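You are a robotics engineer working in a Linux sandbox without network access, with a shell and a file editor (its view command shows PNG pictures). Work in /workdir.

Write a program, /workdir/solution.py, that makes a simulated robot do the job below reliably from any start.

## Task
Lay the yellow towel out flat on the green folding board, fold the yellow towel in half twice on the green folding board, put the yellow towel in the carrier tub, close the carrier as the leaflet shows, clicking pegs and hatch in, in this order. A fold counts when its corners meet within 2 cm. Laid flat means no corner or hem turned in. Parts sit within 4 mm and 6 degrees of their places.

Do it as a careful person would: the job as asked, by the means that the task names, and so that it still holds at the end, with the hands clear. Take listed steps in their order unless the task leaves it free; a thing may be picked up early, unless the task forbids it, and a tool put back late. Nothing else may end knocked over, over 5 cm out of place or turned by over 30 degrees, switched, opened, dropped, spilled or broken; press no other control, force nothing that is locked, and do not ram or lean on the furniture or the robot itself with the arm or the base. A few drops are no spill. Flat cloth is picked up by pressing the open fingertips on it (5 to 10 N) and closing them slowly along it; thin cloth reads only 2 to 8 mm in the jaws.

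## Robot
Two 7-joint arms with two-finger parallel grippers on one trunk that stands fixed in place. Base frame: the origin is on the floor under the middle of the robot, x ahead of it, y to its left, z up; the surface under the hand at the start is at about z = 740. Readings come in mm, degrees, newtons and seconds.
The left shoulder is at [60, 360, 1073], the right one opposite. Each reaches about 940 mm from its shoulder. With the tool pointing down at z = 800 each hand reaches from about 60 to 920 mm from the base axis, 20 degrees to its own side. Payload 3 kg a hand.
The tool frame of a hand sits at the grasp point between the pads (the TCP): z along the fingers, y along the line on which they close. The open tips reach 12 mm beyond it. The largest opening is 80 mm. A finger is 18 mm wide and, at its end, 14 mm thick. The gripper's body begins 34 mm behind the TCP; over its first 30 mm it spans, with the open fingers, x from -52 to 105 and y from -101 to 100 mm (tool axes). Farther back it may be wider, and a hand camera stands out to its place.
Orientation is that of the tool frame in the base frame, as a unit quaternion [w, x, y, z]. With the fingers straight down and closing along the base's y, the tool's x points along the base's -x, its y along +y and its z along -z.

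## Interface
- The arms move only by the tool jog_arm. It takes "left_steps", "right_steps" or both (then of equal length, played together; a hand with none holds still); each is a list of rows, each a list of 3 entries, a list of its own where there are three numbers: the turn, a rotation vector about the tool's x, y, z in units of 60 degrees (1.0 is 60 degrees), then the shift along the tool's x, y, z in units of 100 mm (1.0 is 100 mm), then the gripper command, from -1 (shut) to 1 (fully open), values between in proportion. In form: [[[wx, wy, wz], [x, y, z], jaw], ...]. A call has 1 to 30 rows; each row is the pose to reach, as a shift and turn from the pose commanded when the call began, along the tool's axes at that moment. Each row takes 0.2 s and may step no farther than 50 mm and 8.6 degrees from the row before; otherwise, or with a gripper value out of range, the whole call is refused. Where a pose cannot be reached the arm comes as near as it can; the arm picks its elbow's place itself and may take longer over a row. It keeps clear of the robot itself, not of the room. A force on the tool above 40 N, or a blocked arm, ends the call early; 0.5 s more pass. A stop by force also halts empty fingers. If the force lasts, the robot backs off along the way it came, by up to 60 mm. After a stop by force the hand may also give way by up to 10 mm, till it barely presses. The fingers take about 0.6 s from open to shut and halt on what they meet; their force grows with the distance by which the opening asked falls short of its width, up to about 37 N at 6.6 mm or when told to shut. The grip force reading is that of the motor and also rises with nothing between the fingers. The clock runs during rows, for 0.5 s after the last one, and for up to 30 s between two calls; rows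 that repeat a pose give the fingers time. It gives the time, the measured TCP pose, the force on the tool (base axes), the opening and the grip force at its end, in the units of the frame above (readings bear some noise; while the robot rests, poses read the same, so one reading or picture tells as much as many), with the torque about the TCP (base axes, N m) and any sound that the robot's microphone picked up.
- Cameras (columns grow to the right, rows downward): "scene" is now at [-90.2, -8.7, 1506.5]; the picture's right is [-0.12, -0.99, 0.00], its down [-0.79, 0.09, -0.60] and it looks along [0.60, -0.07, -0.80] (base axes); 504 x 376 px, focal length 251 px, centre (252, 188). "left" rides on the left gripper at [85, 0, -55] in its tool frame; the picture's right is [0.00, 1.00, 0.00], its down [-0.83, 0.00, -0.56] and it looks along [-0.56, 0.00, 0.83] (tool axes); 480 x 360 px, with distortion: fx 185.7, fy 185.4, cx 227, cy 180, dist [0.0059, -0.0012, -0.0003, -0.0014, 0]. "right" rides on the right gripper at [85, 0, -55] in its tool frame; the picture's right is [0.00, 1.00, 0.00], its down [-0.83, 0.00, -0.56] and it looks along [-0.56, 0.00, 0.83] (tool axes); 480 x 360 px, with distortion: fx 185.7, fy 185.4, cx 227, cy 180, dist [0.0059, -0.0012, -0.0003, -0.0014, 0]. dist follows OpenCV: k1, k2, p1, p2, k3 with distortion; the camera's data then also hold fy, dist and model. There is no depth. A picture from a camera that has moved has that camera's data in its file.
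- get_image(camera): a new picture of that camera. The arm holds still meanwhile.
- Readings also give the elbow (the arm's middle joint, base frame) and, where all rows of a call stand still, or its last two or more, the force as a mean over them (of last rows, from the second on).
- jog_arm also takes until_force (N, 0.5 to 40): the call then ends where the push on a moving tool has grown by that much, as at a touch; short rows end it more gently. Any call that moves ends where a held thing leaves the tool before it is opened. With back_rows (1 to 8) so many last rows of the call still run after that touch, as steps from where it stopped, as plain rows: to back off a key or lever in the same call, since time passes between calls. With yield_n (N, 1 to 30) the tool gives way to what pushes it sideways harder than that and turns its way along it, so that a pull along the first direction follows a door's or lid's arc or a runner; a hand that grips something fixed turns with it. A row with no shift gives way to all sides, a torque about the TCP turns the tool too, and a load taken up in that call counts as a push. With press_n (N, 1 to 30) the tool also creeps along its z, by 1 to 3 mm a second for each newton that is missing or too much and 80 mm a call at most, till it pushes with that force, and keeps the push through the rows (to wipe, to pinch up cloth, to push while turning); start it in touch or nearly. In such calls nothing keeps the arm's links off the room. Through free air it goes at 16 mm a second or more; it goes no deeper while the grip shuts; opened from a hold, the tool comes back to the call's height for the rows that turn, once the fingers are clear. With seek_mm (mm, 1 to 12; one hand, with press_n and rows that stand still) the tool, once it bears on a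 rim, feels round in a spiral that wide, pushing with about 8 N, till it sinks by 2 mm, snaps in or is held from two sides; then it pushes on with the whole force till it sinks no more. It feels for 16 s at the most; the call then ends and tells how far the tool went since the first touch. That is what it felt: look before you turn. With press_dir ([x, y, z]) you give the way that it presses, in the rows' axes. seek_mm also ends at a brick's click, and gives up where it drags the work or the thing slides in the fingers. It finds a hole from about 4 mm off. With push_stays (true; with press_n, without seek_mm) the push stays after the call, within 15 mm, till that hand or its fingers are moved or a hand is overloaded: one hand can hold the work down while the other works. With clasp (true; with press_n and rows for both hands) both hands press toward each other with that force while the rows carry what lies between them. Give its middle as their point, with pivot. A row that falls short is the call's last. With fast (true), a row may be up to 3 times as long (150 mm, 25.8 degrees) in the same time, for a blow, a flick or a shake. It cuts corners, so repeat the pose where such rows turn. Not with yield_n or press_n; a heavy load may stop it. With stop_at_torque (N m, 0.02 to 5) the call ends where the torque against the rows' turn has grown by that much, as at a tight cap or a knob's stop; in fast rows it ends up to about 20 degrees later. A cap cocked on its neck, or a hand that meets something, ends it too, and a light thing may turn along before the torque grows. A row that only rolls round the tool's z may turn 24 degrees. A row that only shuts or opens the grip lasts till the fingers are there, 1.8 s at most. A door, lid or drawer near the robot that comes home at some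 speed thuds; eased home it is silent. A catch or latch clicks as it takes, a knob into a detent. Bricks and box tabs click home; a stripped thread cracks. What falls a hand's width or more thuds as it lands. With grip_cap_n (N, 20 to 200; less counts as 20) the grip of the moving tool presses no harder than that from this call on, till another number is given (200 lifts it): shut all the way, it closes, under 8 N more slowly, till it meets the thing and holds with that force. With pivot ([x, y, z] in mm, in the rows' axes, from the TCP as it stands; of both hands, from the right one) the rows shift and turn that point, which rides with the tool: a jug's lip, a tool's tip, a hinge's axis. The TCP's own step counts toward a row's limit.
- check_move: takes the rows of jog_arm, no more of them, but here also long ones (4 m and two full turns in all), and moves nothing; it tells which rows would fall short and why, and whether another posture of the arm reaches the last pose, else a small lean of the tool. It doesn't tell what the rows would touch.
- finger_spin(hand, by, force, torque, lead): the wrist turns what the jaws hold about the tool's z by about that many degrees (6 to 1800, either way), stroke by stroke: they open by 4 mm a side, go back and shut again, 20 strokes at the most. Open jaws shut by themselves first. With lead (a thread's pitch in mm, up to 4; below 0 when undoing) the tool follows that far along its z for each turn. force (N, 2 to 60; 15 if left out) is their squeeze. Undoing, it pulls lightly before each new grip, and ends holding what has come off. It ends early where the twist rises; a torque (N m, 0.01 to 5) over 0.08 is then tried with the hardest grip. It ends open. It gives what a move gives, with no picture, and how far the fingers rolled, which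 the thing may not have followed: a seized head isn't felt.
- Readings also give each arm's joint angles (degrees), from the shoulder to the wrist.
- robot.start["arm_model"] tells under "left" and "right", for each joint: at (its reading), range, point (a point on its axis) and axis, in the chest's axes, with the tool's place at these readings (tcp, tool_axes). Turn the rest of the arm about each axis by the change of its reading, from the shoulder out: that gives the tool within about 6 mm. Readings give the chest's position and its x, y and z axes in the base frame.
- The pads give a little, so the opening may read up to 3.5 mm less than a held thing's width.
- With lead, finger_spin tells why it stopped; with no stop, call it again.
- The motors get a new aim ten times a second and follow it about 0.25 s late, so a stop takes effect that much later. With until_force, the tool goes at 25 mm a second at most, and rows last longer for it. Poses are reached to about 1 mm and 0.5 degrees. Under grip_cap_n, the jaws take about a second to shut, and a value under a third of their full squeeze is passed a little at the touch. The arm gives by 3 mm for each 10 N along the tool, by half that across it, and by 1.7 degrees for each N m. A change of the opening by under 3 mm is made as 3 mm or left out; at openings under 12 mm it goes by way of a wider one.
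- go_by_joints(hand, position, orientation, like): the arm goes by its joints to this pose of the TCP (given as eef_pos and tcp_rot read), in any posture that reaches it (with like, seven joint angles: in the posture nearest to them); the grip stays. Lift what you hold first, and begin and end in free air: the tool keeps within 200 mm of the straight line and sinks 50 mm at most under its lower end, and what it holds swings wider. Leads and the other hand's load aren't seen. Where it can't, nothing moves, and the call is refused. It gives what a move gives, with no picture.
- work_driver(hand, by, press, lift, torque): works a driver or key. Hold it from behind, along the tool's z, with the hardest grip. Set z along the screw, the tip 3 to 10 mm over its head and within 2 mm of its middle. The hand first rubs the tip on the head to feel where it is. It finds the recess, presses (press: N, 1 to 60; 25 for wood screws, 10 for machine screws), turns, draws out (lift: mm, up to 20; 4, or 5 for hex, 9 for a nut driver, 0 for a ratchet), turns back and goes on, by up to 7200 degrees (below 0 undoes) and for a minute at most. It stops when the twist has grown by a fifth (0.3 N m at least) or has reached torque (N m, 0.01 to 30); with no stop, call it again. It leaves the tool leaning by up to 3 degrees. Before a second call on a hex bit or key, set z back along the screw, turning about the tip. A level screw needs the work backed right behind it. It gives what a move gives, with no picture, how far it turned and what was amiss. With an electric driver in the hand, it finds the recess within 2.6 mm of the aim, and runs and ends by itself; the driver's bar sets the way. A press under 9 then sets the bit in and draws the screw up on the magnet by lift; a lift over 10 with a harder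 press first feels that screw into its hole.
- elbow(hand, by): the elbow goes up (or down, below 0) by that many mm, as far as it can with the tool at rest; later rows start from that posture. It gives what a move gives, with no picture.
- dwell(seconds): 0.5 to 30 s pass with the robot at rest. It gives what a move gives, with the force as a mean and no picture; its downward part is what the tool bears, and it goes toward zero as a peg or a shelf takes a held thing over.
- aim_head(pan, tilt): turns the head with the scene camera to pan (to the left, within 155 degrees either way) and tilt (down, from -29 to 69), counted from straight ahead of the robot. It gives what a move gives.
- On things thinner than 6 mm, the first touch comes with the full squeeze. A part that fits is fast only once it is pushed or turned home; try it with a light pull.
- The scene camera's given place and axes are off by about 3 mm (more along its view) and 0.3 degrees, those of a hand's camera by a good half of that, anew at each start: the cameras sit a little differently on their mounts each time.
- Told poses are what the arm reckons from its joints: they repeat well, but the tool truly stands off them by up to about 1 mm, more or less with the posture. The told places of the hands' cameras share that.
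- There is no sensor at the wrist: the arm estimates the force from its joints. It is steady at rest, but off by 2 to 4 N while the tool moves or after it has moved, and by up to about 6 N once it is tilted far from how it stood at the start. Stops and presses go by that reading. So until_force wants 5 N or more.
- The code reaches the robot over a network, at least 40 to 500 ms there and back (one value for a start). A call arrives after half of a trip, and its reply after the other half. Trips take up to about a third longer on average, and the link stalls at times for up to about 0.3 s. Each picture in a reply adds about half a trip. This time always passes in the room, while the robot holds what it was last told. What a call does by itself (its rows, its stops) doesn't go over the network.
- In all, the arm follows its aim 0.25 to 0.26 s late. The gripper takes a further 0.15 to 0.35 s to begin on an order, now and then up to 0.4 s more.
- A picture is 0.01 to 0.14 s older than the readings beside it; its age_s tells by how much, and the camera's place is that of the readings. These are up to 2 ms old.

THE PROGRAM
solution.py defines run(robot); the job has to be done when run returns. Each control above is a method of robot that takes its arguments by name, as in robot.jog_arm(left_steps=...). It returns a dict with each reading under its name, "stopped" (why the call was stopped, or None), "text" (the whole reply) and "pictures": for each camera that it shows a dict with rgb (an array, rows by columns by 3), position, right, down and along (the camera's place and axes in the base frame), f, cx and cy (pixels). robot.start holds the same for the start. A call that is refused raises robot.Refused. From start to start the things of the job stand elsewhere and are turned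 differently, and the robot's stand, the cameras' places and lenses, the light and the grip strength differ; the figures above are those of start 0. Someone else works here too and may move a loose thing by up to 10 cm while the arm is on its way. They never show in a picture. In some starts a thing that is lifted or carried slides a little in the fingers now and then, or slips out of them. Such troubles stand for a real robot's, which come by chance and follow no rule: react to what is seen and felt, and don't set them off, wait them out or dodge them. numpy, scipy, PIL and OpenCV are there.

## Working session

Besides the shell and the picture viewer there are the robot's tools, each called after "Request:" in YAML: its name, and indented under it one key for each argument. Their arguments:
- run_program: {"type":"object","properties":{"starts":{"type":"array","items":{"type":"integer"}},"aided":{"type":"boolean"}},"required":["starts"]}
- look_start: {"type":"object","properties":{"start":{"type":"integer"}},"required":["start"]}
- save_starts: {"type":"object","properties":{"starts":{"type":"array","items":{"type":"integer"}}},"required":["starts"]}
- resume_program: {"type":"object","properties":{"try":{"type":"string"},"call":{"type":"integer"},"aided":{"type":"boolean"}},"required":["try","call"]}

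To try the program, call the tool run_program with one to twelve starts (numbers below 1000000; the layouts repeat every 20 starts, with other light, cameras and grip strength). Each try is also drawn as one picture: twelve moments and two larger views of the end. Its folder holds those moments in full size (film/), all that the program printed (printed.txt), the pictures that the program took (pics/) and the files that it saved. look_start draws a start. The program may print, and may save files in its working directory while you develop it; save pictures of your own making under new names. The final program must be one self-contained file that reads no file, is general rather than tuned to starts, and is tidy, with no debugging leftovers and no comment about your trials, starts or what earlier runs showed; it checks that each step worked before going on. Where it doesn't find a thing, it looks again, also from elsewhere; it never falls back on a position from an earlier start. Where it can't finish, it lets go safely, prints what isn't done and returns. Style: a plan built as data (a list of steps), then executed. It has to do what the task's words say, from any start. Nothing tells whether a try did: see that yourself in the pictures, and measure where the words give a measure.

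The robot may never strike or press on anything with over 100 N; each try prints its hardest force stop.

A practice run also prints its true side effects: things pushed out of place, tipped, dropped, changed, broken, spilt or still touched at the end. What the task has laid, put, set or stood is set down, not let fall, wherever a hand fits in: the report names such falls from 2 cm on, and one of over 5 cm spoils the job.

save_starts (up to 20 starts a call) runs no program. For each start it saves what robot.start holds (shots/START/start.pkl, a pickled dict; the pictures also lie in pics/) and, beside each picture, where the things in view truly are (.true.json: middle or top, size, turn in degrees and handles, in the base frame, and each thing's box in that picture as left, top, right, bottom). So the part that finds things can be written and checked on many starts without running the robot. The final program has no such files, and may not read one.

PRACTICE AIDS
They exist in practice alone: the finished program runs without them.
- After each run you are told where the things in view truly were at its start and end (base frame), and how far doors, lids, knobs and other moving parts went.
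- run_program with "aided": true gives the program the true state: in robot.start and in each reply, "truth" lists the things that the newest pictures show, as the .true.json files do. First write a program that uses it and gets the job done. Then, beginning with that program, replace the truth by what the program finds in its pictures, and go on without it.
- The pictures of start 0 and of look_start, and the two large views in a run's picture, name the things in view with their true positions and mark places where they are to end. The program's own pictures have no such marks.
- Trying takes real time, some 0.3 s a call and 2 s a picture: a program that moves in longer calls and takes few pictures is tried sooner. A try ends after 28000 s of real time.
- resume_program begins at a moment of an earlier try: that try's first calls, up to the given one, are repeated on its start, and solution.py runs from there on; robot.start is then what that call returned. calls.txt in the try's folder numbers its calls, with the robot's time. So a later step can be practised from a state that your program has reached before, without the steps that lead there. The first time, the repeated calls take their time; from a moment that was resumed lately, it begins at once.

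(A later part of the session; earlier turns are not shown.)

```bash
cd /workdir/dev; sed -n 255,266p p6_towel.py; cat p8_plan.py; cat p7_parts.py
```

```text
    def iron(self, shape, corner):
        """Stroke a corner outward just above the cloth, and press out the kink that the pinch has left."""
        out = shape.diagonals[corner]
        start, end = (at_height(shape.corners[corner] - inset * out, BOARD_TOP + LAYER + TIP + 2) for inset in (50, 15))
        hand, rotation = self.postures(HANDS, [start, end], np.cross(Z, out), 0)
        self.hands.through({hand: [frame(start, rotation)]}, step=10, until_force=6)
        self.hands.through({hand: [frame(end, rotation)]}, step=6)
        self.hands.jaws([hand], *[0] * 8, press_n=6)
        self.hands.through({hand: [shifted(self.hands.pose(hand), 45 * Z)]}, step=15, opening=12)

    def smooth(self, shape, short):


# ---------------------------------------------------------------- the job

# back: how many steps earlier the work is taken up again after trouble.
Step = collections.namedtuple('Step', 'words worker action arguments back', defaults=((), 0))

PLAN = [
    Step('find the things', 'eyes', 'take_stock'),
    Step('lay the towel out flat on the board', 'towel', 'lay_flat'),
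    Step('fold the towel in half', 'towel', 'fold_once', back=1),
    Step('bring the corners of the first fold together', 'towel', 'even_up', back=2),
    Step('make room for the second fold', 'job', 'make_room'),
    Step('fold the towel in half again', 'towel', 'fold_twice', back=2),
    Step('bring the corners of the second fold together', 'towel', 'match_corners', back=3),
    Step('put the towel in the tub', 'towel', 'stow'),
    Step('see that the towel lies in the tub', 'towel', 'tuck_in', back=1),
    Step('set the cover on the tub', 'parts', 'place', ('cover',)),
    Step('click the near peg in', 'parts', 'click_in', ('peg near',)),
    Step('click the far peg in', 'parts', 'click_in', ('peg far',)),
    Step('click the hatch in', 'parts', 'click_in', ('hatch',)),
    Step('stand the bottle in the cover', 'parts', 'place', ('bottle',)),
    Step('take the hands away', 'job', 'retire'),
]
TRIES = 4


class Job:
    """Works through a plan, trying a step again after trouble."""

    def __init__(self, robot):
        self.hands = Hands(robot)
        self.eyes = Eyes(robot, self.hands)
        self.towel, self.parts, self.job = Towel(self.hands, self.eyes), Parts(self.hands, self.eyes), self

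    def make_room(self):
        for _ in range(3):
            self.eyes.look('cover')
            movable = [name for name in self.towel.in_the_way() if name in HOMES]
            if not movable:
                return
            self.eyes.look(movable[0])
            self.parts.put_aside(movable[0], -self.towel.shape.left)

    def retire(self):
        for hand in HANDS:
            self.hands.park(hand)

    def attempt(self, action, *arguments):
        """Run an action; tells what went wrong, if anything did."""
        try:
            action(*arguments)
        except Exception as setback:
            log('TROUBLE', repr(setback), '' if isinstance(setback, Trouble) else traceback.format_exc()[-600:])
            return str(setback) or repr(setback)
        return None

    def recover(self):
        """Set down what is held, and leave the hands open and off the things."""
        for action in (self.parts.put_back, self.towel.release, self.hands.lift_off):
            self.attempt(action)

    def execute(self, plan):
        """Gives the steps that are not done."""
        failures, number = collections.Counter(), 0
        while number < len(plan):
            step = plan[number]
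            log('==', step.words, self.hands.robot.n)
            trouble = self.attempt(getattr(getattr(self, step.worker), step.action), *step.arguments)
            if trouble is None:
                number += 1
                continue
            print(f'Could not {step.words}: {trouble}.')
            self.recover()
            failures[number] += 1
            if failures[number] == TRIES:
                self.attempt(self.retire)
                break
            number -= step.back
        return plan[number:]


def run(robot):
    left = Job(robot).execute(PLAN)
    print('Not done: ' + '; '.join(step.words for step in left) + '.' if left else 'The job is done.')


# ---------------------------------------------------------------- handling the rigid parts

Grip = collections.namedtuple('Grip', 'pose width opening fits price')
Reach = collections.namedtuple('Reach', 'cost pose angles')
Move = collections.namedtuple('Move', 'cost hand grip take put origin goal')
NOWHERE = Reach(np.inf, None, None)

# Each part's place: the thing it goes into, its pose there, and how deep it sinks in.
HOMES = {
    'cover': ('tub', frame([0, 0, SEAT]), 9.0),
    'peg near': ('cover', frame([-146, 0, 17]), 18.0),
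    'peg far': ('cover', frame([146, 0, 17]), 18.0),
    'hatch': ('cover', frame([-80, 0, PLATE + 12.7]), 6.8),
    'bottle': ('cover', frame([85, 0, PLATE + 32]), 11.0),
}
CLICKING = ('peg', 'hatch')
REGRIP = 1.5


def grips(kind):
    """The ways to hold a part, as the tool in the part's frame; those for tight spots have a price."""
    if kind == 'cover':
        return [Grip(frame([0, 0, 102], tool(yaw, lean)), 14, 40, True, 0)
                for yaw in (-90, 90) for lean in (0, -15, 15, -30, 30)]
    leans = {'peg': (3, 6, 12, 20, 60, 75, 90, 105, 120, 135), 'hatch': (0, 15, 30),
             'bottle': (0, 20, 40, 55, 65, 75, 90, 105, 120)}[kind]
    width, ways = 2 * RADII[kind], []
    for lean in sorted({sign * lean for lean in leans for sign in (-1, 1)}):
        cosine, sine = abs(np.cos(np.radians(lean))), abs(np.sin(np.radians(lean)))
        end_on = abs(lean) <= 30
        along = 15 if kind == 'bottle' else (TIP * cosine + 9 * sine - 5.5) * end_on
        rise = max(TIP * sine + 9 * cosine + 1.5 - RADII[kind], 5 * (kind == 'peg' and end_on)) * (kind != 'hatch')
        shifts = (0, -15, -34) if kind == 'bottle' and abs(lean) > 50 else (0,)
        for shift, more in itertools.product(shifts, (0,) if end_on else (0, 3, 6.5)):
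            if rise + more < 7:
                pose = frame([-np.sign(lean) * (rise + more), 0, along + shift], tool(0, lean))
                ways += [Grip(pose, width, width + slack, kind != 'peg' or end_on, more / 6 - shift / 100 + price)
                         for slack, price in ((20, 0), (9, 0.5))]
    for side in (-90, 90):
        if kind == 'bottle':
            ways.append(Grip(frame([17, 0, -5.5], turn(X, side) @ tool(0, -90)), 75, OPEN, False, 3))
        if kind == 'peg':
            for skew, middle, width, price in ((0, -9, 35, 0.3), (20, -8, 35, 1), (-20, -8, 35, 1), (70, 0, 23, 1), (-70, 0, 23, 1)):
                ways += [Grip(frame([rise, 0, middle], turn(X, side + skew) @ tool(0, -90)), width, width + slack, False,
                              price + more) for rise in (3.5, 6) for slack, more in ((18, 0), (9, 0.5))]
    return ways


def outline_balls(kind):
    """A thing as points all over its boxes."""
    return np.vstack([lattice(*(np.linspace(a, b, int((b - a) / 40) + 2) for a, b in zip(low, high)), [0])
                      for low, high in SHAPES[kind]])


def hover(pose, share=1.0):
    """Where the hand waits and looks before it takes something, or a share of the way there."""
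    return shifted(pose, share * (65 * Z if pose[2, 2] < -0.85 else 28 * Z - 42 * pose[:3, 2]))


class Parts:
    """Taking, re-gripping and fitting the cover, the pegs, the hatch and the bottle."""

    def __init__(self, hands, eyes):
        self.hands, self.eyes, self.things = hands, eyes, hands.things
        self.held = None
        self.fitted = {}
        self.missed = collections.defaultdict(list)

    def home(self, name):
        base, pose, _ = HOMES[name]
        return self.things[base] @ pose

    def rests(self, name):
        """Free places where a part can be set down to be gripped anew."""
        kind, board, cover = kind_of(name), self.things['board'], self.things['cover']
        if kind == 'cover':
            places = [board @ level(0, y, 16, yaw) for y in (40, -20) for yaw in range(0, 360, 45)]
        elif kind == 'hatch':
            places = [board @ frame([x, y, 16 + 19.5]) for x, y in ((0, 40), (0, -60))]
        else:
            places = [board @ lying(0, 20, 16 + RADII[kind], yaw) for yaw in range(0, 360, 30)]
        if kind == 'peg':
            places += [cover @ lying(x, side * 79, PLATE + 10, -90 * side) for x in (-37.5, 37.5, 100) for side in (-1, 1)]
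        return self.vacant(name, places, ('board', 'cover'))

    def vacant(self, name, places, floors):
        room = clearance(posed(outline_balls(kind_of(name)), places), self.hands.obstacles([name, *floors])[1:])
        return [place for place, free in zip(places, room) if free > 15]

    def reaches(self, name, places, ways):
        """The best way to each grip at each place, by hand, place and grip. The part lies at the first place."""
        hands, best = self.hands, collections.defaultdict(lambda: NOWHERE)
        groups = collections.defaultdict(list)
        spins = np.array([level(0, 0, 0, spin) for spin in ([0] if name == 'cover' else range(0, 360, 9))])
        for (where, place), (how, grip) in itertools.product(enumerate(places), enumerate(ways)):
            poses = place @ spins[::1 if abs(place[2, 2]) < 0.7 else 2] @ grip.pose
            usable = (np.abs(poses[:, 2, 1]) < (0.32 if where == 0 else 0.17)) & (poses[:, 2, 2] < 0.02)
            groups[grip.opening] += [(where, how, pose) for pose in poses[usable]]
        for opening, group in filter(lambda item: item[1], groups.items()):
            wheres, hows, poses = (np.array(column) for column in zip(*group))
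            balls = posed(hand_balls(opening, 2), poses)
            free = clearance(balls, hands.obstacles([name])) > 0.5
            if not free.any():
                continue
            wheres, hows, poses, balls = wheres[free], hows[free], poses[free], balls[free]
            risk = 1.0 * (clearance(balls, hands.obstacles([name], 3.5)) < 0.5)
            for missed in self.missed[name]:
                risk += 2 * (np.abs((poses[:, :3, 1:3] * missed[:3, 1:3]).sum(1)).min(1) > 0.93)
            prices = 0.3 * (1 + poses[:, 2, 2]) + 2 * np.abs(poses[:, 2, 1]) + risk * (wheres == 0)
            shares = [0.7 if np.allclose(place, self.home(name)) else 1.0 for place in places]
            courses = [[hover(pose, shares[where]), hover(pose, 0.35), pose] for where, pose in zip(wheres, poses)]
            for hand in HANDS:
                costs, angles = hands.rate(hand, courses, opening, [name])
                for where, how, pose, cost, posture in zip(wheres, hows, poses, costs + prices, angles):
                    if cost < best[hand, where, how].cost:
                        best[hand, where, how] = Reach(cost, pose, posture)
        return best

    def moves(self, name, places):
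        """A function that gives the best move of a part between two of the places, by their numbers."""
        ways = grips(kind_of(name))
        takes = self.reaches(name, places[:1], ways)
        costs = [min(takes[hand, 0, how].cost for hand in HANDS) + grip.price for how, grip in enumerate(ways)]
        ways = [grip for how, grip in enumerate(ways) if not grip.price or how in np.argsort(costs)[:8]]
        best = self.reaches(name, places, ways)

        def move(start, end, home=False):
            options = [Move(best[hand, start, how].cost + best[hand, end, how].cost + grip.price, hand, grip,
                            best[hand, start, how], best[hand, end, how], places[start], None if home else places[end])
                       for hand in HANDS for how, grip in enumerate(ways) if grip.fits or not home]
            return min(options, key=lambda option: option.cost)
        return move

    def plan(self, name):
        """The next move of a part: straight home if one grip serves both ends, else to a rest on the way."""
        places = [self.things[name], self.home(name), *self.rests(name)]
        move, rests = self.moves(name, places), range(2, len(places))
        onward = {rest: move(rest, 1, True).cost + REGRIP for rest in rests}
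        onward = {rest: min(onward[rest], *(move(rest, other).cost + REGRIP + onward[other] for other in rests))
                  for rest in rests}
        direct = move(0, 1, True)
        hides_home = name == 'cover' and places[0][2, 3] > BOARD_TOP + 10
        chains = [] if hides_home else [(direct.cost, direct)]
        chains += [(move(0, rest).cost + onward[rest], move(0, rest)) for rest in rests]
        cost, first = min(chains, key=lambda chain: chain[0], default=(np.inf, direct))
        log('PLAN', name, 'direct', direct.cost, 'best', cost, first.hand, first.goal[:3, 3] if first.goal is not None else 'home', *([] if not np.isfinite(cost) else ['take z', (first.take.pose[:3, 2] * 10).round().astype(int), first.take.cost, 'put z', (first.put.pose[:3, 2] * 10).round().astype(int), first.put.cost, 'w', first.grip.width, first.grip.opening]))
        if not np.isfinite(cost):
            raise Trouble(f'there is no way to take the {name} to its place')
        return first

    def put_aside(self, name, away):
        """Lift a thing and set it down a little farther that way."""
        places = self.vacant(name, [shifted(self.things[name], far * away + aside * np.cross(Z, away))
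                                    for far, aside in lattice((45, 70), (0, -30, 30))], ())
        move = self.moves(name, [self.things[name], *places])
        best = min((move(0, end + 1) for end in range(len(places))), key=lambda option: option.cost, default=NOWHERE)
        if not np.isfinite(best.cost):
            raise Trouble(f'there is no room to put the {name} aside')
        self.take(name, best)
        self.set_down(best.put, best.goal)

    def check_hold(self):
        name, move = self.held
        if not move.grip.width - 5 < self.hands.opening(move.hand) < move.grip.width + 3:
            raise Trouble(f'the {name} is not in the jaws as it should be')

    def sight(self, name, move):
        """Wait above a part and look at it; gives the tool pose that takes it, or None if it is not seen there."""
        before, planned = self.things[name], move.take.pose
        self.hands.travel(move.hand, hover(planned), move.take.angles, OPEN)
        picture = self.eyes.take(move.hand)
        if not self.eyes.find(picture, name):
            return None
        now, sight = self.things[name], unit(before[:3, 3] - picture.position)
        goal, shift = now @ np.linalg.inv(before) @ planned, (now - before)[:3, 3]
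        if sight[2] > -0.4:
            across = unit(np.cross(sight, Z))
            goal = shifted(planned, across * (across @ shift))
        elif name != 'cover' and now[2, 2] * before[2, 2] > 0.7:
            goal = shifted(planned, shift)
        log('CORR', name, goal[:3, 3] - planned[:3, 3], angle_between(goal, planned), LASTSCORE[0] * 100)
        return goal if np.linalg.norm((goal - planned)[:3, 3]) < 14 and angle_between(goal, planned) < 14 else None

    def take(self, name, move):
        """Grip and lift a part. If it is not seen from above its grip, a look from elsewhere must show it unmoved."""
        hands, hand, before = self.hands, move.hand, self.things[name]
        goal = self.sight(name, move)
        if goal is None:
            self.things[name] = before
            now, goal = self.eyes.look(name, [hand]), move.take.pose
            log('AGAIN', name, (now - before)[:3, 3])
            if np.linalg.norm((now - before)[:3, 3]) > 4 or now[:, 2] @ before[:, 2] < 0.98 or name == 'cover':
                raise Trouble(f'the {name} has moved')
            hands.travel(hand, hover(goal), move.take.angles)
        self.missed[name].append(goal)
        hands.move(hand, hover(goal), hold=2, opening=move.grip.opening)
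        hands.move(hand, hover(goal, 0.4), step=15, until_force=12)
        hands.move(hand, goal, step=5, until_force=10)
        hands.jaws([hand], *np.arange(move.grip.opening - 3.5, move.grip.width - 4, -3.5), 0)
        self.held = name, move._replace(take=move.take._replace(pose=goal), origin=self.things[name])
        self.check_hold()
        hands.load[hand] = posed(outline_balls(kind_of(name)), [np.linalg.inv(move.grip.pose)])[0]
        del self.things[name]
        hands.move(hand, shifted(goal, 12 * Z), shifted(goal, 45 * Z), step=8)
        self.check_hold()
        self.missed[name].clear()

    def carry_to(self, reach, height):
        """Bring what is held to that height above a tool pose."""
        hand, above = self.held[1].hand, shifted(reach.pose, height * Z)
        self.hands.travel(hand, above, self.hands.arms[hand].refine(above[None], reach.angles[None])[0][0])

    def let_go(self):
        hands, (_, move) = self.hands, self.held
        pose = hands.pose(move.hand)
        hands.jaws([move.hand], min(hands.opening(move.hand) + 5, OPEN), move.grip.opening)
        self.held, hands.load[move.hand] = None, NO_LOAD
        hands.through({move.hand: [hover(pose, 0.35), hover(pose, 0.7)]}, step=12)

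    def set_down(self, reach, place):
        name, move = self.held
        self.carry_to(reach, 40)
        if self.hands.opening(move.hand) > 3:
            self.hands.through({move.hand: [shifted(reach.pose, -0.5 * Z)]}, step=3, until_force=7)
            self.things[name] = place
        self.let_go()

    def put_back(self):
        """Set what is still held down where it was taken; if the grip failed or lost it, just open."""
        if self.held:
            move = self.held[1]
            if len(self.hands.load[move.hand]) and self.hands.opening(move.hand) > 3:
                self.hands.through({move.hand: [shifted(self.hands.pose(move.hand), 40 * Z)]}, step=8)
                self.set_down(move.take, move.origin)
            else:
                self.let_go()

    def push(self, hand, force, rows, **options):
        """Press straight down; tells if the arm could do so."""
        down = (-Z @ self.hands.pose(hand)[:3, :3]).tolist()
        stopped = self.hands.jaws([hand], *[0] * rows, press_n=force, press_dir=down, **options)
        log('PUSH', force, options, self.hands.pose(hand)[:3, 3])
        return not stopped and 'out of reach' not in self.hands.reading['text']

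    def push_till_snap(self, hand, *forces):
        for force in forces:
            if 'snap' in self.hands.heard or not self.push(hand, force, 8):
                break

    def line_up(self, reach, height):
        """Bring a held part above its hole, and look past it at the cover; gives the reach that leads in."""
        hands, (name, move) = self.hands, self.held
        for _ in range(3):
            self.carry_to(reach, height)
            self.check_hold()
            before, picture = self.things['cover'], self.eyes.take(move.hand)
            picture.seen &= ~picture.cover_up(carry(picture.hand, hands.load[move.hand][:, :3]), 6)
            self.eyes.find(picture, 'cover')
            if self.things['cover'][2, 3] != before[2, 3] or angle_between(self.things['cover'], before) > 45:
                self.things['cover'] = before
                log('LINE', name, 'unseen', LASTSCORE[0] * 100)
            aimed, reach = reach, reach._replace(pose=self.things['cover'] @ np.linalg.inv(before) @ reach.pose)
            log('LINE', name, (reach.pose - aimed.pose)[:3, 3], angle_between(reach.pose, aimed.pose), LASTSCORE[0] * 100)
            if span(reach.pose[:3, 3], aimed.pose[:3, 3]) < 7:
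                return reach
        raise Trouble(f'the hole for the {name} cannot be made out')

    def sink(self, reach):
        """Lower what is held into its place, feeling for the way if it lands on the rim; tells if it has clicked."""
        hands, (name, move) = self.hands, self.held
        depth = HOMES[name][2]
        if name == 'cover':
            self.carry_to(reach, depth + 22)
        else:
            reach = self.line_up(reach, depth + 22 + 17 * (name == 'bottle'))
        self.check_hold()
        hands.forget('snap')

        def lack():
            return (hands.pose(move.hand) - reach.pose)[2, 3]

        hands.through({move.hand: [shifted(reach.pose, rise * Z) for rise in (depth + 14, -7)]}, step=2, until_force=7)
        log('LACK', (hands.pose(move.hand) - reach.pose)[:3, 3], hands.force(move.hand), np.array(hands.reading[move.hand + '_wrist_torque']) * 100)
        entered = depth - (4.5 if name == 'cover' else 3.5)
        if 1.5 < lack() < depth + 25:
            self.push_till_snap(move.hand, *((11, 17) if kind_of(name) in CLICKING else (9,)))
            log('LACK', (hands.pose(move.hand) - reach.pose)[:3, 3])
            if lack() > entered and 'snap' not in hands.heard:
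                self.push(move.hand, 12, 2, seek_mm=7)
                log('LACK seek', (hands.pose(move.hand) - reach.pose)[:3, 3])
        if not -5.5 < lack() < entered and 'snap' not in hands.heard:
            raise Trouble(f'the {name} does not go in')
        if kind_of(name) in CLICKING:
            self.push_till_snap(move.hand, 17, 24)
            log('LACK', (hands.pose(move.hand) - reach.pose)[:3, 3])
            found = frame(at_height(hands.pose(move.hand)[:3, 3], reach.pose[2, 3]), reach.pose[:3, :3])
            self.things['cover'] = shifted(self.things['cover'], (found - reach.pose)[:3, 3])
            self.fitted[name] = move.hand, reach._replace(pose=np.linalg.inv(self.things['cover']) @ found)
        clicked = 'snap' in hands.heard and lack() < 4
        self.things[name] = self.home(name)
        self.let_go()
        return clicked

    def press_home(self, name):
        """Push on a part's top with the shut fingertips; tells how far it then stands proud."""
        hands, (hand, reach) = self.hands, self.fitted[name]
        pose = self.things['cover'] @ reach.pose
        if span(hands.pose(hand)[:3, 3], pose[:3, 3]) > 30:
            hands.travel(hand, hover(pose, 0.7), reach.angles)
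        top = self.home(name)[2, 3] + PROFILES[kind_of(name)][-1][0]
        pose = frame(at_height(pose[:3, 3], top + np.abs(pose[2, :3]) @ [9, 0, TIP]), pose[:3, :3])
        hands.move(hand, shifted(pose, 28 * Z), opening=0, hold=4)
        hands.forget('snap')
        hands.through({hand: [shifted(pose, -2 * Z)]}, step=3, until_force=7)
        self.push_till_snap(hand, 14, 22, 30)
        lack = (hands.pose(hand) - pose)[2, 3]
        log('PROUD', name, lack)
        hands.through({hand: [shifted(pose, 30 * Z)]}, step=12)
        return lack

    def check_place(self, name):
        """See that a part lies where it belongs; the carrier may have shifted a little under it."""
        home = self.home(name)
        pose = self.eyes.look(name)
        log('CHECK', name, (pose - home)[:3, 3], LASTSCORE[0] * 100, self.hands.heard)
        if name == 'cover':
            fine = span(pose[:3, 3], home[:3, 3]) < 15 and abs((pose - home)[2, 3]) < 4 and angle_between(pose, home) < 6
        else:
            if span(pose[:3, 3], home[:3, 3]) > 4:
                self.eyes.look('cover')
            fine = np.linalg.norm((pose - self.home(name))[:3, 3]) < 5 and pose[2, 2] > 0.99
        if not fine:
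            raise Trouble(f'the {name} is not in its place')

    def insert(self, name):
        """Bring a part into its place, by way of rests where it has to be gripped anew; tells if it has clicked."""
        if name != 'cover':
            self.eyes.look('cover')
        for _ in range(5):
            self.eyes.look(name)
            move = self.plan(name)
            if move.goal is None and name == 'cover':
                self.eyes.look('tub', [move.hand])
                move = self.plan(name)
            self.take(name, move)
            if move.goal is None:
                return self.sink(move.put)
            self.set_down(move.put, move.goal)
        raise Trouble(f'the {name} never came to lie so that it could be fitted')

    def place(self, name):
        self.insert(name)
        self.check_place(name)

    def click_in(self, name):
        """A part that has clicked is never pulled out again, only pressed; so are the others if one came loose."""
        hands = self.hands
        if name in self.fitted or not self.insert(name):
            clicked, lack = 'snap' in hands.heard, self.press_home(name)
            clicked |= 'snap' in hands.heard
            if lack > (3.5 if clicked else 1.2):
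                if not clicked:
                    del self.fitted[name]
                raise Trouble(f'the {name} does not click in')
        if 'pop' in hands.heard:
            hands.forget('pop')
            for other in self.fitted:
                if self.press_home(other) > 3.5:
                    raise Trouble(f'the {other} has come loose')
```

```bash
cd /workdir/dev; cat p0_head.py p4_robot.py; cat devtail.py; cat f2.sh
```

```text
"""Fold the towel twice, lay it in the tub and close the carrier as the leaflet shows.

Lengths are in mm, angles in degrees, forces in newtons; poses are 4 x 4 frames.
"""
import collections
import itertools

import cv2
import numpy as np
from scipy.optimize import least_squares, minimize
from scipy.spatial.transform import Rotation

X, Y, Z = np.eye(3)
LEFT, RIGHT = HANDS = ('left', 'right')
SIDE = {LEFT: 1, RIGHT: -1}
OTHER = {LEFT: RIGHT, RIGHT: LEFT}

# The robot.
TIP = 12.0
OPEN = 80.0
CAMERA_AT = np.array([85.0, 0.0, -55.0])
CAMERA_LEAN = 34.2
PAD_MIDDLE = (0.4, 5.0, 1.9)
ELBOW_RANGE = (32.0, 166.0)
JOINT_ROOM = 22.0
OTHER_SHOULDER_ROOM = 275.0
NEAR_SINGULAR = 0.04
POSTURES = ((0, 15, 0, 120, 0, 50, -45), (45, 25, -55, 120, 25, 50, -45), (-45, 25, 55, 120, -25, 50, -45),
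            (-45, 10, 55, 155, 140, -10, -130), (25, 10, -45, 158, -125, -10, 90), (-25, 75, 60, 55, -65, 75, -90),
            (-60, 8, 50, 160, -140, 0, -60), (60, 8, -50, 160, 140, 0, -100), (-94, -14, 85, 159, -142, -25, -50),
            (-85, 19, 99, 160, 134, -27, 50), (-102, 68, 88, 154, -85, 68, -132))
NO_LOAD = np.empty((0, 4))
CRUISE = 900.0

# The large things: each frame lies in the middle of the underside, with x along the table's depth once in place.
LARGE = ('board', 'tub', 'cover')
BLOCKS = ('peg-block', 'bottle-block')
TABLE = 740.0
BOARD_TOP = TABLE + 16
PLATE = 73.0
SEAT = 53.0
COVER_LEVELS = (TABLE, BOARD_TOP, TABLE + SEAT)
SHEET = (420.0, 300.0)
SHEET_LEAN = 28.0

# The small parts are turned bodies, as (z, radius); each frame lies in the middle of what the jaws take.
PROFILES = {
    'peg': ((-26.5, 2.5), (-24.5, 4), (-8.5, 4), (-8.5, 10), (8.5, 10)),
    'hatch': ((-19.5, 23), (-12.7, 23), (-12.7, 28), (-9.7, 28), (-9.7, 10), (8, 10)),
    'bottle': ((-60, 3), (-43, 3), (-43, 13), (-32, 13), (-32, 17), (32, 17)),
}
RADII = {'peg': 10.0, 'hatch': 10.0, 'bottle': 17.0}

# Boxes that hold each thing, by two corners.
SHAPES = {
    'board': [((-150, -205, 0), (150, 205, 16))],
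    'tub': [((-128, -98, 0), (128, 98, 62)), ((-159, -16, 38), (159, 16, 53))],
    'cover': [((-128, -98, 0), (128, 98, PLATE)), ((-132, -102, 0), (132, 102, 13)),
              ((-159, -16, 0), (159, 16, 8.5)), ((-7, -35, PLATE), (7, 35, 110))],
    'leaflet': [((0, -210, -45), (300, 210, 1)), ((140, -210, -90), (300, 210, 0))],
    'peg-block': [((-50, -28, 0), (50, 28, 22))],
    'bottle-block': [((-70, -32, 0), (70, 32, 22)), ((-52, -18, 0), (52, 18, 34))],
    'peg': [((-10, -10, -8.5), (10, 10, 8.5)), ((-4, -4, -26.5), (4, 4, 0))],
    'hatch': [((-26, -26, -19.5), (26, 26, -8)), ((-10, -10, -8), (10, 10, 8))],
    'bottle': [((-17, -17, -43), (17, 17, 32)), ((-4, -4, -60), (4, 4, 0))],
}

# Colours as log(red / green), log(blue / green) under white light.
COLOURS = {'red': (1.0, -0.7), 'blue': (-0.62, 0.33), 'lime': (-0.66, -0.72), 'green': (-0.39, -0.13),
           'wood': (0.2, -0.42), 'yellow': (0.28, -1.2), 'pale': (-0.115, 0.07)}


class Trouble(Exception):
    """A try at a step did not work."""


# ---------------------------------------------------------------- moving

class Hands:
    """The two arms, moved in absolute poses and kept clear of the known things."""

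    def __init__(self, robot):
        self.robot = robot
        self.reading = robot.start
        chest = frame(self.reading['chest position'], np.array(self.reading['chest axes'], float).T)
        self.arms = {hand: Arm(self.reading['arm_model'][hand], chest) for hand in HANDS}
        self.grip = dict.fromkeys(HANDS, OPEN)
        self.load = dict.fromkeys(HANDS, NO_LOAD)
        self.things = {}
        self.heard = ''
        self.chance = np.random.default_rng(0)

    def pose(self, hand):
        w, x, y, z = self.reading[hand + '_tcp_rot']
        return frame(self.reading[hand + '_eef_pos'], Rotation.from_quat([x, y, z, w]).as_matrix())

    def angles(self, hand):
        return np.array(self.reading[hand + '_joint angles'], float)

    def opening(self, hand):
        return self.reading[hand + '_opening']

    def force(self, hand):
        return np.array(self.reading[hand + '_contact_force'], float)

    def forget(self, sound):
        self.heard = self.heard.replace(sound, '')

    def free(self):
        return [hand for hand in HANDS if not len(self.load[hand])]

    def obstacles(self, without=(), widen=0.0):
        """The table, then the things; those may be widened to the sides."""
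        boxes = [box(frame([0, 0, TABLE]), (230, -1500, -100), (1500, 1500, 0))]
        for name, pose in self.things.items():
            if name not in without:
                more = widen * (np.abs(pose[2, :3]) < 0.7)
                boxes += [box(pose, low - more, high + more) for low, high in SHAPES[kind_of(name)]]
        return boxes

    def room(self, hand, angles, opening, without=(), load=None, margin=0.0):
        """Least distance of arm, hand and load from the obstacles, for each posture."""
        poses, links = self.arms[hand].links(angles)
        balls = np.vstack([hand_balls(opening, margin), self.load[hand] if load is None else load])
        return clearance(np.concatenate([posed(balls, poses), links], 1), self.obstacles(without))

    def rate(self, hand, courses, opening, without=()):
        """How awkward and how tight each course of poses is for the empty hand, and the posture to begin it in."""
        courses = np.asarray(courses)
        first, costs = self.arms[hand].postures(courses[:, 0])
        usable = np.flatnonzero(np.isfinite(costs))
        angles, room = first[usable], np.inf
        for poses in courses[usable % len(courses)].transpose(1, 0, 2, 3):
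            angles, strain = self.arms[hand].refine(poses, angles)
            costs[usable] = np.maximum(costs[usable], strain)
            room = np.minimum(room, self.room(hand, angles, opening, without, NO_LOAD, 16))
        costs[usable] += np.where(room < -14.5, np.inf, np.clip(-room, 0, None) ** 2 / 100)
        return easiest(first, costs)[::-1]

    def choose(self, hands, courses, opening, prices=0.0):
        """The best of some courses: the hand, the course's number and the posture to begin it in."""
        rated = {hand: self.rate(hand, courses, opening) for hand in hands}
        cost, hand, number = min((cost, hand, number) for hand in hands
                                 for number, cost in enumerate(rated[hand][0] + prices))
        if cost > 1.5: log('CHOOSE', hand, number, cost)
        if not np.isfinite(cost):
            raise Trouble(f'there is no room to work at {courses[0][0][:3, 3].round()}')
        return hand, number, rated[hand][1][number]

    def follow(self, paths, **options):
        """Play rows of (pose, opening) for one or both hands; tells why it stopped, if it did."""
        count = len(next(iter(paths.values())))
        origins = {hand: self.pose(hand) for hand in paths}
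        for first in range(0, count, 30):
            steps = {}
            for hand, path in paths.items():
                rows = path[first:first + 30]
                local = np.linalg.inv(origins[hand]) @ np.array([pose for pose, _ in rows])
                turns = np.degrees(Rotation.from_matrix(local[:, :3, :3]).as_rotvec()) / 60
                steps[hand + '_steps'] = [[spin.tolist(), (pose[:3, 3] / 100).tolist(), 2 * float(opening) / OPEN - 1]
                                          for spin, pose, (_, opening) in zip(turns, local, rows)]
                origins[hand], self.grip[hand] = rows[-1]
            self.reading = self.robot.jog_arm(**steps, **options)
            self.heard += str(self.reading.get('heard') or '')
            if self.reading['stopped']:
                return self.reading['stopped']
        return None

    def through(self, ways, step=40.0, opening=None, hold=0, **options):
        """Go along straight lines through lists of poses, the hands keeping pace."""
        here = {hand: self.pose(hand) for hand in ways}
        paths = {hand: [] for hand in ways}
        for goals in zip(*ways.values()):
            legs = list(zip(ways, goals))
            count = int(max(max(np.linalg.norm(goal[:3, 3] - here[hand][:3, 3]) / step,
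                                angle_between(here[hand], goal) / 8) for hand, goal in legs)) + 1
            for hand, goal in legs:
                grip = self.grip[hand] if opening is None else opening
                paths[hand] += [(blend(here[hand], goal, (row + 1) / count), grip) for row in range(count)]
                here[hand] = goal
        return self.follow({hand: path + path[-1:] * hold for hand, path in paths.items()}, **options)

    def move(self, hand, *poses, within=6.0, **options):
        """Go through the poses; being stopped on the way or falling short is trouble."""
        stopped = self.through({hand: poses}, **options)
        if stopped or np.linalg.norm((self.pose(hand) - poses[-1])[:3, 3]) > within:
            raise Trouble(f"the {hand} hand was {stopped or 'at the end of its reach'}")

    def jaws(self, hands, *openings, **options):
        return self.follow({hand: [(self.pose(hand), opening) for opening in openings] for hand in hands}, **options)

    def swing(self, hand, pose, angles, halvings=3):
        """Go by the joints to a pose in a given posture; in two halves where the way bends much or is refused."""
        postures = np.linspace(self.angles(hand), angles, 9)
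        path = self.arms[hand].forward(postures)[0]
        bow = path[:, :3, 3] - np.linspace(path[0], path[-1], 9)[:, :3, 3]
        if not halvings or np.linalg.norm(bow, axis=1).max() < 190 and path[:, 2, 3].min() > path[::8, 2, 3].min() - 40:
            x, y, z, w = Rotation.from_matrix(pose[:3, :3]).as_quat()
            try:
                self.reading = self.robot.go_by_joints(hand=hand, position=pose[:3, 3].tolist(),
                                                       orientation=[w, x, y, z], like=angles.tolist())
                if self.reading['stopped']:
                    raise Trouble(f"the {hand} hand was {self.reading['stopped']}")
                return
            except self.robot.Refused:
                if not halvings:
                    raise
        self.swing(hand, path[4], postures[4], halvings - 1)
        self.swing(hand, pose, angles, halvings - 1)

    def rises(self, hand, pose, posture):
        """The free ways up from a pose, each with its price and last posture; a cramped arm may tilt and reach out."""
        arm, found = self.arms[hand], []
        out = unit(at_height(pose[:3, 3] - arm.points[0], 0))
        least = min(self.room(hand, posture[None], self.grip[hand])[0], 5) - 2
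        for tilt, drift in ((0, 0), (0.2, 0), (0.2, 1)):
            way, angles, worst = [pose], posture[None], 0.0
            for lift in np.arange(0, max(1100 - pose[2, 3], 1), 17.0):
                if lift:
                    way = way + [frame(pose[:3, 3] + lift * Z + drift * max(lift - 34, 0) * out,
                                       turn(np.cross(out, Z), tilt * lift) @ pose[:3, :3])]
                    angles, (strain,) = arm.refine(way[-1][None], angles, 6)
                    worst = max(worst, min(strain, 20))
                    if worst > 6 and lift > 35 or self.room(hand, angles, self.grip[hand])[0] < least:
                        break
                if lift > 34 * drift or not tilt:
                    price = lift + 4 * max(CRUISE - way[-1][2, 3], 0) + 20 * worst + 300 * tilt
                    found.append((price, way[:-1:2] + way[-1:], angles[0]))
            if lift > 120:
                break
        return found

    def clear(self, hand, first, vias, last, gain, count):
        """Those postures by way of which a swing keeps clear, gaining so much room for each mm away from its ends."""
        angles = np.concatenate([np.linspace(first, vias, count, axis=1), np.linspace(vias, last, count, axis=1)], 1)
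        room = self.room(hand, angles.reshape(-1, 7), self.grip[hand]).reshape(-1, 2 * count)
        places = self.arms[hand].forward(angles.reshape(-1, 7))[0][:, :3, 3].reshape(-1, 2 * count, 3)
        need = np.minimum(*(room[:, [end]] + gain * np.linalg.norm(places - places[:, [end]], axis=2) for end in (0, -1)))
        return vias[(room >= np.clip(need - 4, 4, 30)).all(1)]

    def route(self, hand, goal, angles, scatter, gain):
        """A clear and short swing to above a goal: the way up, a posture in between, the way down and its first posture.

        The posture on the way is picked from some that scatter by so many degrees about the direct swing.
        """
        arm = self.arms[hand]
        pairs = sorted(itertools.product(self.rises(hand, self.pose(hand), self.angles(hand))[::2],
                                         self.rises(hand, goal, angles)), key=lambda pair: pair[0][0] + pair[1][0])
        for (_, up, first), (_, down, last) in pairs[:5] if scatter else pairs:
            vias = (first + last)[None] / 2
            if scatter:
                vias = first + self.chance.uniform(0.2, 1, (400, 1)) * (last - first) + self.chance.normal(0, scatter, (400, 7))
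                places = arm.forward(vias)[0][:, :3, 3]
                detours = sum(np.linalg.norm(places - way[-1][:3, 3], axis=1) for way in (up, down))
                usable = (places[:, 0] > 300) & (np.abs(places[:, 2] - 1100) < 190) & (arm.strain(vias)[0] < 2.5)
                vias = vias[[number for number in detours.argsort() if usable[number]]]
            for count in (12, 80):
                vias = self.clear(hand, first, vias, last, gain, count)[:25] if len(vias) else vias
            if len(vias):
                return up, vias[0], down[::-1], last
        return None

    def cross(self, hand, goal, angles, scatter, gain):
        """Go up, across by the joints, and down to a pose; tells whether there was a way."""
        route = self.route(hand, goal, angles, scatter, gain)
        if not route:
            return False
        up, via, down, last = route
        if gain < 0.2: log('   gain', gain * 100)
        if up[1:]:
            self.move(hand, *up[1:], step=50, within=40)
        try:
            if scatter:
                log('   via', via.round())
                self.swing(hand, self.arms[hand].forward(via[None])[0][0], via)
            self.swing(hand, down[0], last)
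        except self.robot.Refused:
            log('   refused', down[0][:3, 3], last.round())
            return False
        if down[1:]:
            self.move(hand, *down[1:], step=50)
        return True

    def lift_off(self):
        """Raise the hands that are down among the things."""
        for hand in HANDS:
            if self.pose(hand)[2, 3] < CRUISE:
                self.through({hand: [shifted(self.pose(hand), 30 * Z)]}, step=10)

    def rest_pose(self, hand):
        return frame([160, 960 * SIDE[hand], 1080], tool(80 * SIDE[hand]))

    def park(self, hand):
        if np.linalg.norm(self.pose(hand)[:3, 3] - self.rest_pose(hand)[:3, 3]) > 20:
            self.travel(hand, self.rest_pose(hand), alone=False)

    def travel(self, hand, goal, angles=None, opening=None, alone=True):
        """Go through free air to a pose, if need be by way of a place above the table."""
        if alone:
            self.park(OTHER[hand])
        if opening is not None and abs(opening - self.grip[hand]) > 1:
            self.jaws([hand], opening)
        if angles is None:
            angles = self.arms[hand].solve([goal])[0][0]
        if not any(self.cross(hand, goal, angles, scatter, gain) for gain in (0.25, 0.1, 0) for scatter in (0, 15, 25, 35)):
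            raise Trouble(f'the {hand} hand finds no way to {goal[:3, 3].round()}')

    def viewpoint(self, target, distance, hands=HANDS, slant=0.0, without=(), yaws=range(-180, 180, 30)):
        """The hand, pose and posture that best show the target from that far, near that slant."""
        choices = lattice(yaws, (0, 17, CAMERA_LEAN, 50))
        poses, eyes = [], []
        for facing, lean in choices:
            rotation = tool(facing, lean - CAMERA_LEAN)
            eyes.append(target - distance * tool(facing, lean)[:, 2])
            poses.append(frame(eyes[-1] - rotation @ CAMERA_AT, rotation))
        sight = target + np.linspace(0.25, 1, 12)[None, :, None] * (np.array(eyes) - target)[:, None]
        hidden = clearance(np.dstack([sight, np.full(sight.shape[:2], 15.0)]), self.obstacles(without)[1:]) < 0
        price = np.abs(choices[:, 0]) / 150 + np.abs(choices[:, 1] - slant) / 30 + 5 * hidden
        best = []
        for hand in hands:
            angles, strain = self.arms[hand].solve(poses)
            cost = price + strain + np.where(self.room(hand, angles, OPEN) < 20, np.inf, 0)
            cost += span(self.pose(hand)[:3, 3], target) / 1500
            best.append((cost.min(), hand, poses[cost.argmin()], angles[cost.argmin()]))
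        cost, hand, pose, angles = min(best, key=lambda choice: choice[0])
        if not np.isfinite(cost):
            raise Trouble(f'no hand can look at {np.round(target)}')
        return hand, pose, angles




# ================================================================ development only
import pickle, time, traceback, builtins
def log(*a):
    with open('log.txt', 'a') as f:
        f.write(' '.join(np.array2string(x, precision=1, suppress_small=True, max_line_width=300, separator=',').replace(' ', '').replace('\n', '') if isinstance(x, np.ndarray) else f'{x:.1f}' if isinstance(x, float) else str(x) for x in a) + '\n')
class Spy:
    def __init__(s, robot):
        s.r, s.start, s.Refused, s.n, s.last, s.truth = robot, robot.start, robot.Refused, 0, robot.start, robot.start.get('truth')
    def __getattr__(s, name):
        def call(**kw):
            s.n += 1
            try:
                r = getattr(s.r, name)(**kw)
            except s.Refused as e:
                log(f'#{s.n}', name, 'REFUSED', str(e)[:200], np.round(kw.get('like', 0)).astype(int)); raise
            if name == 'get_image':
                if 'truth' in r: s.truth = r['truth']
                p = dict(r['pictures'][kw['camera']]); p['rgb'] = cv2.imencode('.png', p['rgb'])[1]
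                pickle.dump(dict(cam=kw['camera'], pic=p, truth=r.get('truth'), reading={k: v for k, v in s.last.items() if k not in ('pictures', 'truth', 'text')}), open(f'shot{s.n:03d}.pkl', 'wb'))
                log(f'#{s.n} picture', kw['camera'])
            elif 'time' in r:
                s.last = r
                hs = [kw['hand']] if 'hand' in kw else [h for h in HANDS if h + '_steps' in kw]
                extra = {k: v for k, v in kw.items() if k not in ('left_steps', 'right_steps', 'hand', 'position', 'orientation', 'like')}
                for h in hs:
                    log(f'#{s.n} t{r["time"]:.0f}', name[:3], h[0], np.array(r[h + '_eef_pos']), 'F', np.array(r[h + '_contact_force']).round().astype(int), 'op', r[h + '_opening'], 'g', round(r[h + '_gripper_force']), 'J', np.round(r[h + '_joint angles']).astype(int), ('like %s' % np.round(kw['like']).astype(int).tolist()) if 'like' in kw and np.abs(np.array(kw['like']) - r[h + '_joint angles']).max() > 8 else '', extra or '')
                for l in r['text'].split('\n'):
                    if not l.startswith(('left_', 'right_', 'chest', 'head', 'time', 'left joints', 'right joints', 'truth', 'stops so far')): log('    |', l[:260])
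            return r
        return call
    def true(s, name):
        t = [x for x in s.truth or [] if x['name'] == name]
        t = [x for x in t if 'centre' in x] or [dict(x, centre=x['top']) for x in t]
        return t or [x for x in s.start.get('truth') or [] if x['name'] == name and 'centre' in x]
    def towel(s):
        t = [x for x in s.truth or [] if x['name'] == 'yellow towel' and 'own_corners' in x]
        if t:
            C = np.array(t[0]['own_corners']); d = lambda i, j: round(float(np.linalg.norm((C[i] - C[j])[:2])), 1)
            g = max(d(i, j) for i in range(4) for j in range(4)); I = lambda v: v.round().astype(int)
            if g < 80: log('   TRUE4 BL', I(C[1]), 'TL', I(C[2] - C[1]), 'TR', I(C[3] - C[1]), 'BR', I(C[0] - C[1]), 'GAP', g)
            elif d(1, 2) < 80: log('   TRUE2 B', I(C[[1, 0], :2]), 'T-B', I((C[[2, 3]] - C[[1, 0]])[:, :2]))
            else: log('   TRUE1', I(C[[2, 3, 0, 1], :2]), 'z', C[2, 2], t[0]['top_z'], t[0]['lies_open'] * 100)
MODEL = {'left': {'at': [4.62, 5.75, 3.71, 122.81, -0.43, 51.37, 8.68], 'range': [[-164.0, 164.0], [-99.0, 99.0], [-164.0, 164.0], [6.0, 174.0], [-164.0, 164.0], [-33.0, 179.0], [-209.0, 119.0]], 'point': [[60.0, 360.0, 0.0], [60.0, 360.0, 0.0], [91.6, 357.4, 314.4], [172.8, 345.5, 306.2], [520.6, 293.5, 131.4], [520.6, 293.5, 131.4], [607.8, 280.3, 24.5]], 'axis': [[0.0, 0.0, -1.0], [0.0806, 0.9967, 0.0], [-0.0999, 0.0081, -0.995], [0.1447, 0.9895, -0.0065], [-0.7732, 0.1172, 0.6232], [0.1494, 0.9888, -0.0006], [-0.0013, 0.0008, 1.0]], 'slides': [False, False, False, False, False, False, False], 'tcp': [607.9, 280.2, -75.5], 'tool_axes': [[-1.0, -0.0015, -0.0013], [-0.0015, 1.0, -0.0008], [0.0013, -0.0008, -1.0]]}, 'right': {'at': [15.6, 4.52, 5.15, 116.25, -0.47, 59.26, 20.98], 'range': [[-164.0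, 164.0], [-99.0, 99.0], [-164.0, 164.0], [6.0, 174.0], [-164.0, 164.0], [-33.0, 179.0], [-209.0, 119.0]], 'point': [[60.0, -360.0, 0.0], [60.0, -360.0, 0.0], [84.0, -353.3, 315.0], [160.9, -324.1, 308.6], [508.6, -191.5, 183.1], [508.6, -191.5, 183.1], [590.8, -160.0, 76.1]], 'axis': [[0.0, 0.0, 1.0], [-0.2689, 0.9632, 0.0], [0.0758, 0.0212, 0.9969], [-0.3541, 0.9352, 0.0071], [0.8025, 0.3077, -0.5113], [-0.358, 0.9337, 0.0], [-0.0001, -0.0001, -1.0]], 'slides': [False, False, False, False, False, False, False], 'tcp': [590.8, -160.0, -23.9], 'tool_axes': [[-1.0, 0.0, 0.0001], [0.0, 1.0, -0.0001], [-0.0001, -0.0001, -1.0]]}}
def resumed(robot):
    """Hands etc. for a resumed try; things from the truth."""
    robot = Spy(robot)
    r = robot.dwell(seconds=0.5); robot.start = dict(r, arm_model=MODEL)
    H = Hands(robot); E = Eyes(robot, H)
    for h in HANDS: H.grip[h] = min(80, max(0, round(H.opening(h))))
    return robot, H, E, Towel(H, E), Parts(H, E)
NAMES = {'cover': 'carrier cover', 'tub': 'carrier tub', 'peg': 'cover peg', 'hatch': 'feeding hatch', 'bottle': 'drinking bottle'}
def report(robot, H, *names):
    for n in names:
        log('   TRUE', n, *[np.round(t['centre']).astype(int) for t in robot.true(NAMES[kind_of(n)])])
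for r in /workdir/runs/$1*; do echo "$(basename $r | sed s/_start/:/) $(sed -n '/== bring the corners of the first/,/== make room/p' $r/log.txt | grep -E 'TRUE2' | head -4| sed -e 's/.*T-B //' | tr '\n' ' ')"; sed -n '/== bring the corners of the second/,/== put the towel/p' $r/log.txt | grep -E 'TRUE4|TOP' | head -${2:-10} | sed -e 's/.*\] TL/   TL/' -e 's/TOP \[[^]]*\]/top/' -e 's/crease \[[^]]*\]/cr/' | paste - - ;  echo "   tub $(grep TRUE4 $r/log.txt | tail -1 | sed -e 's/.*\] TL/TL/') $(grep STOW $r/log.txt | sed 's/.*\] //' | tr '\n' ' ')"; done
```

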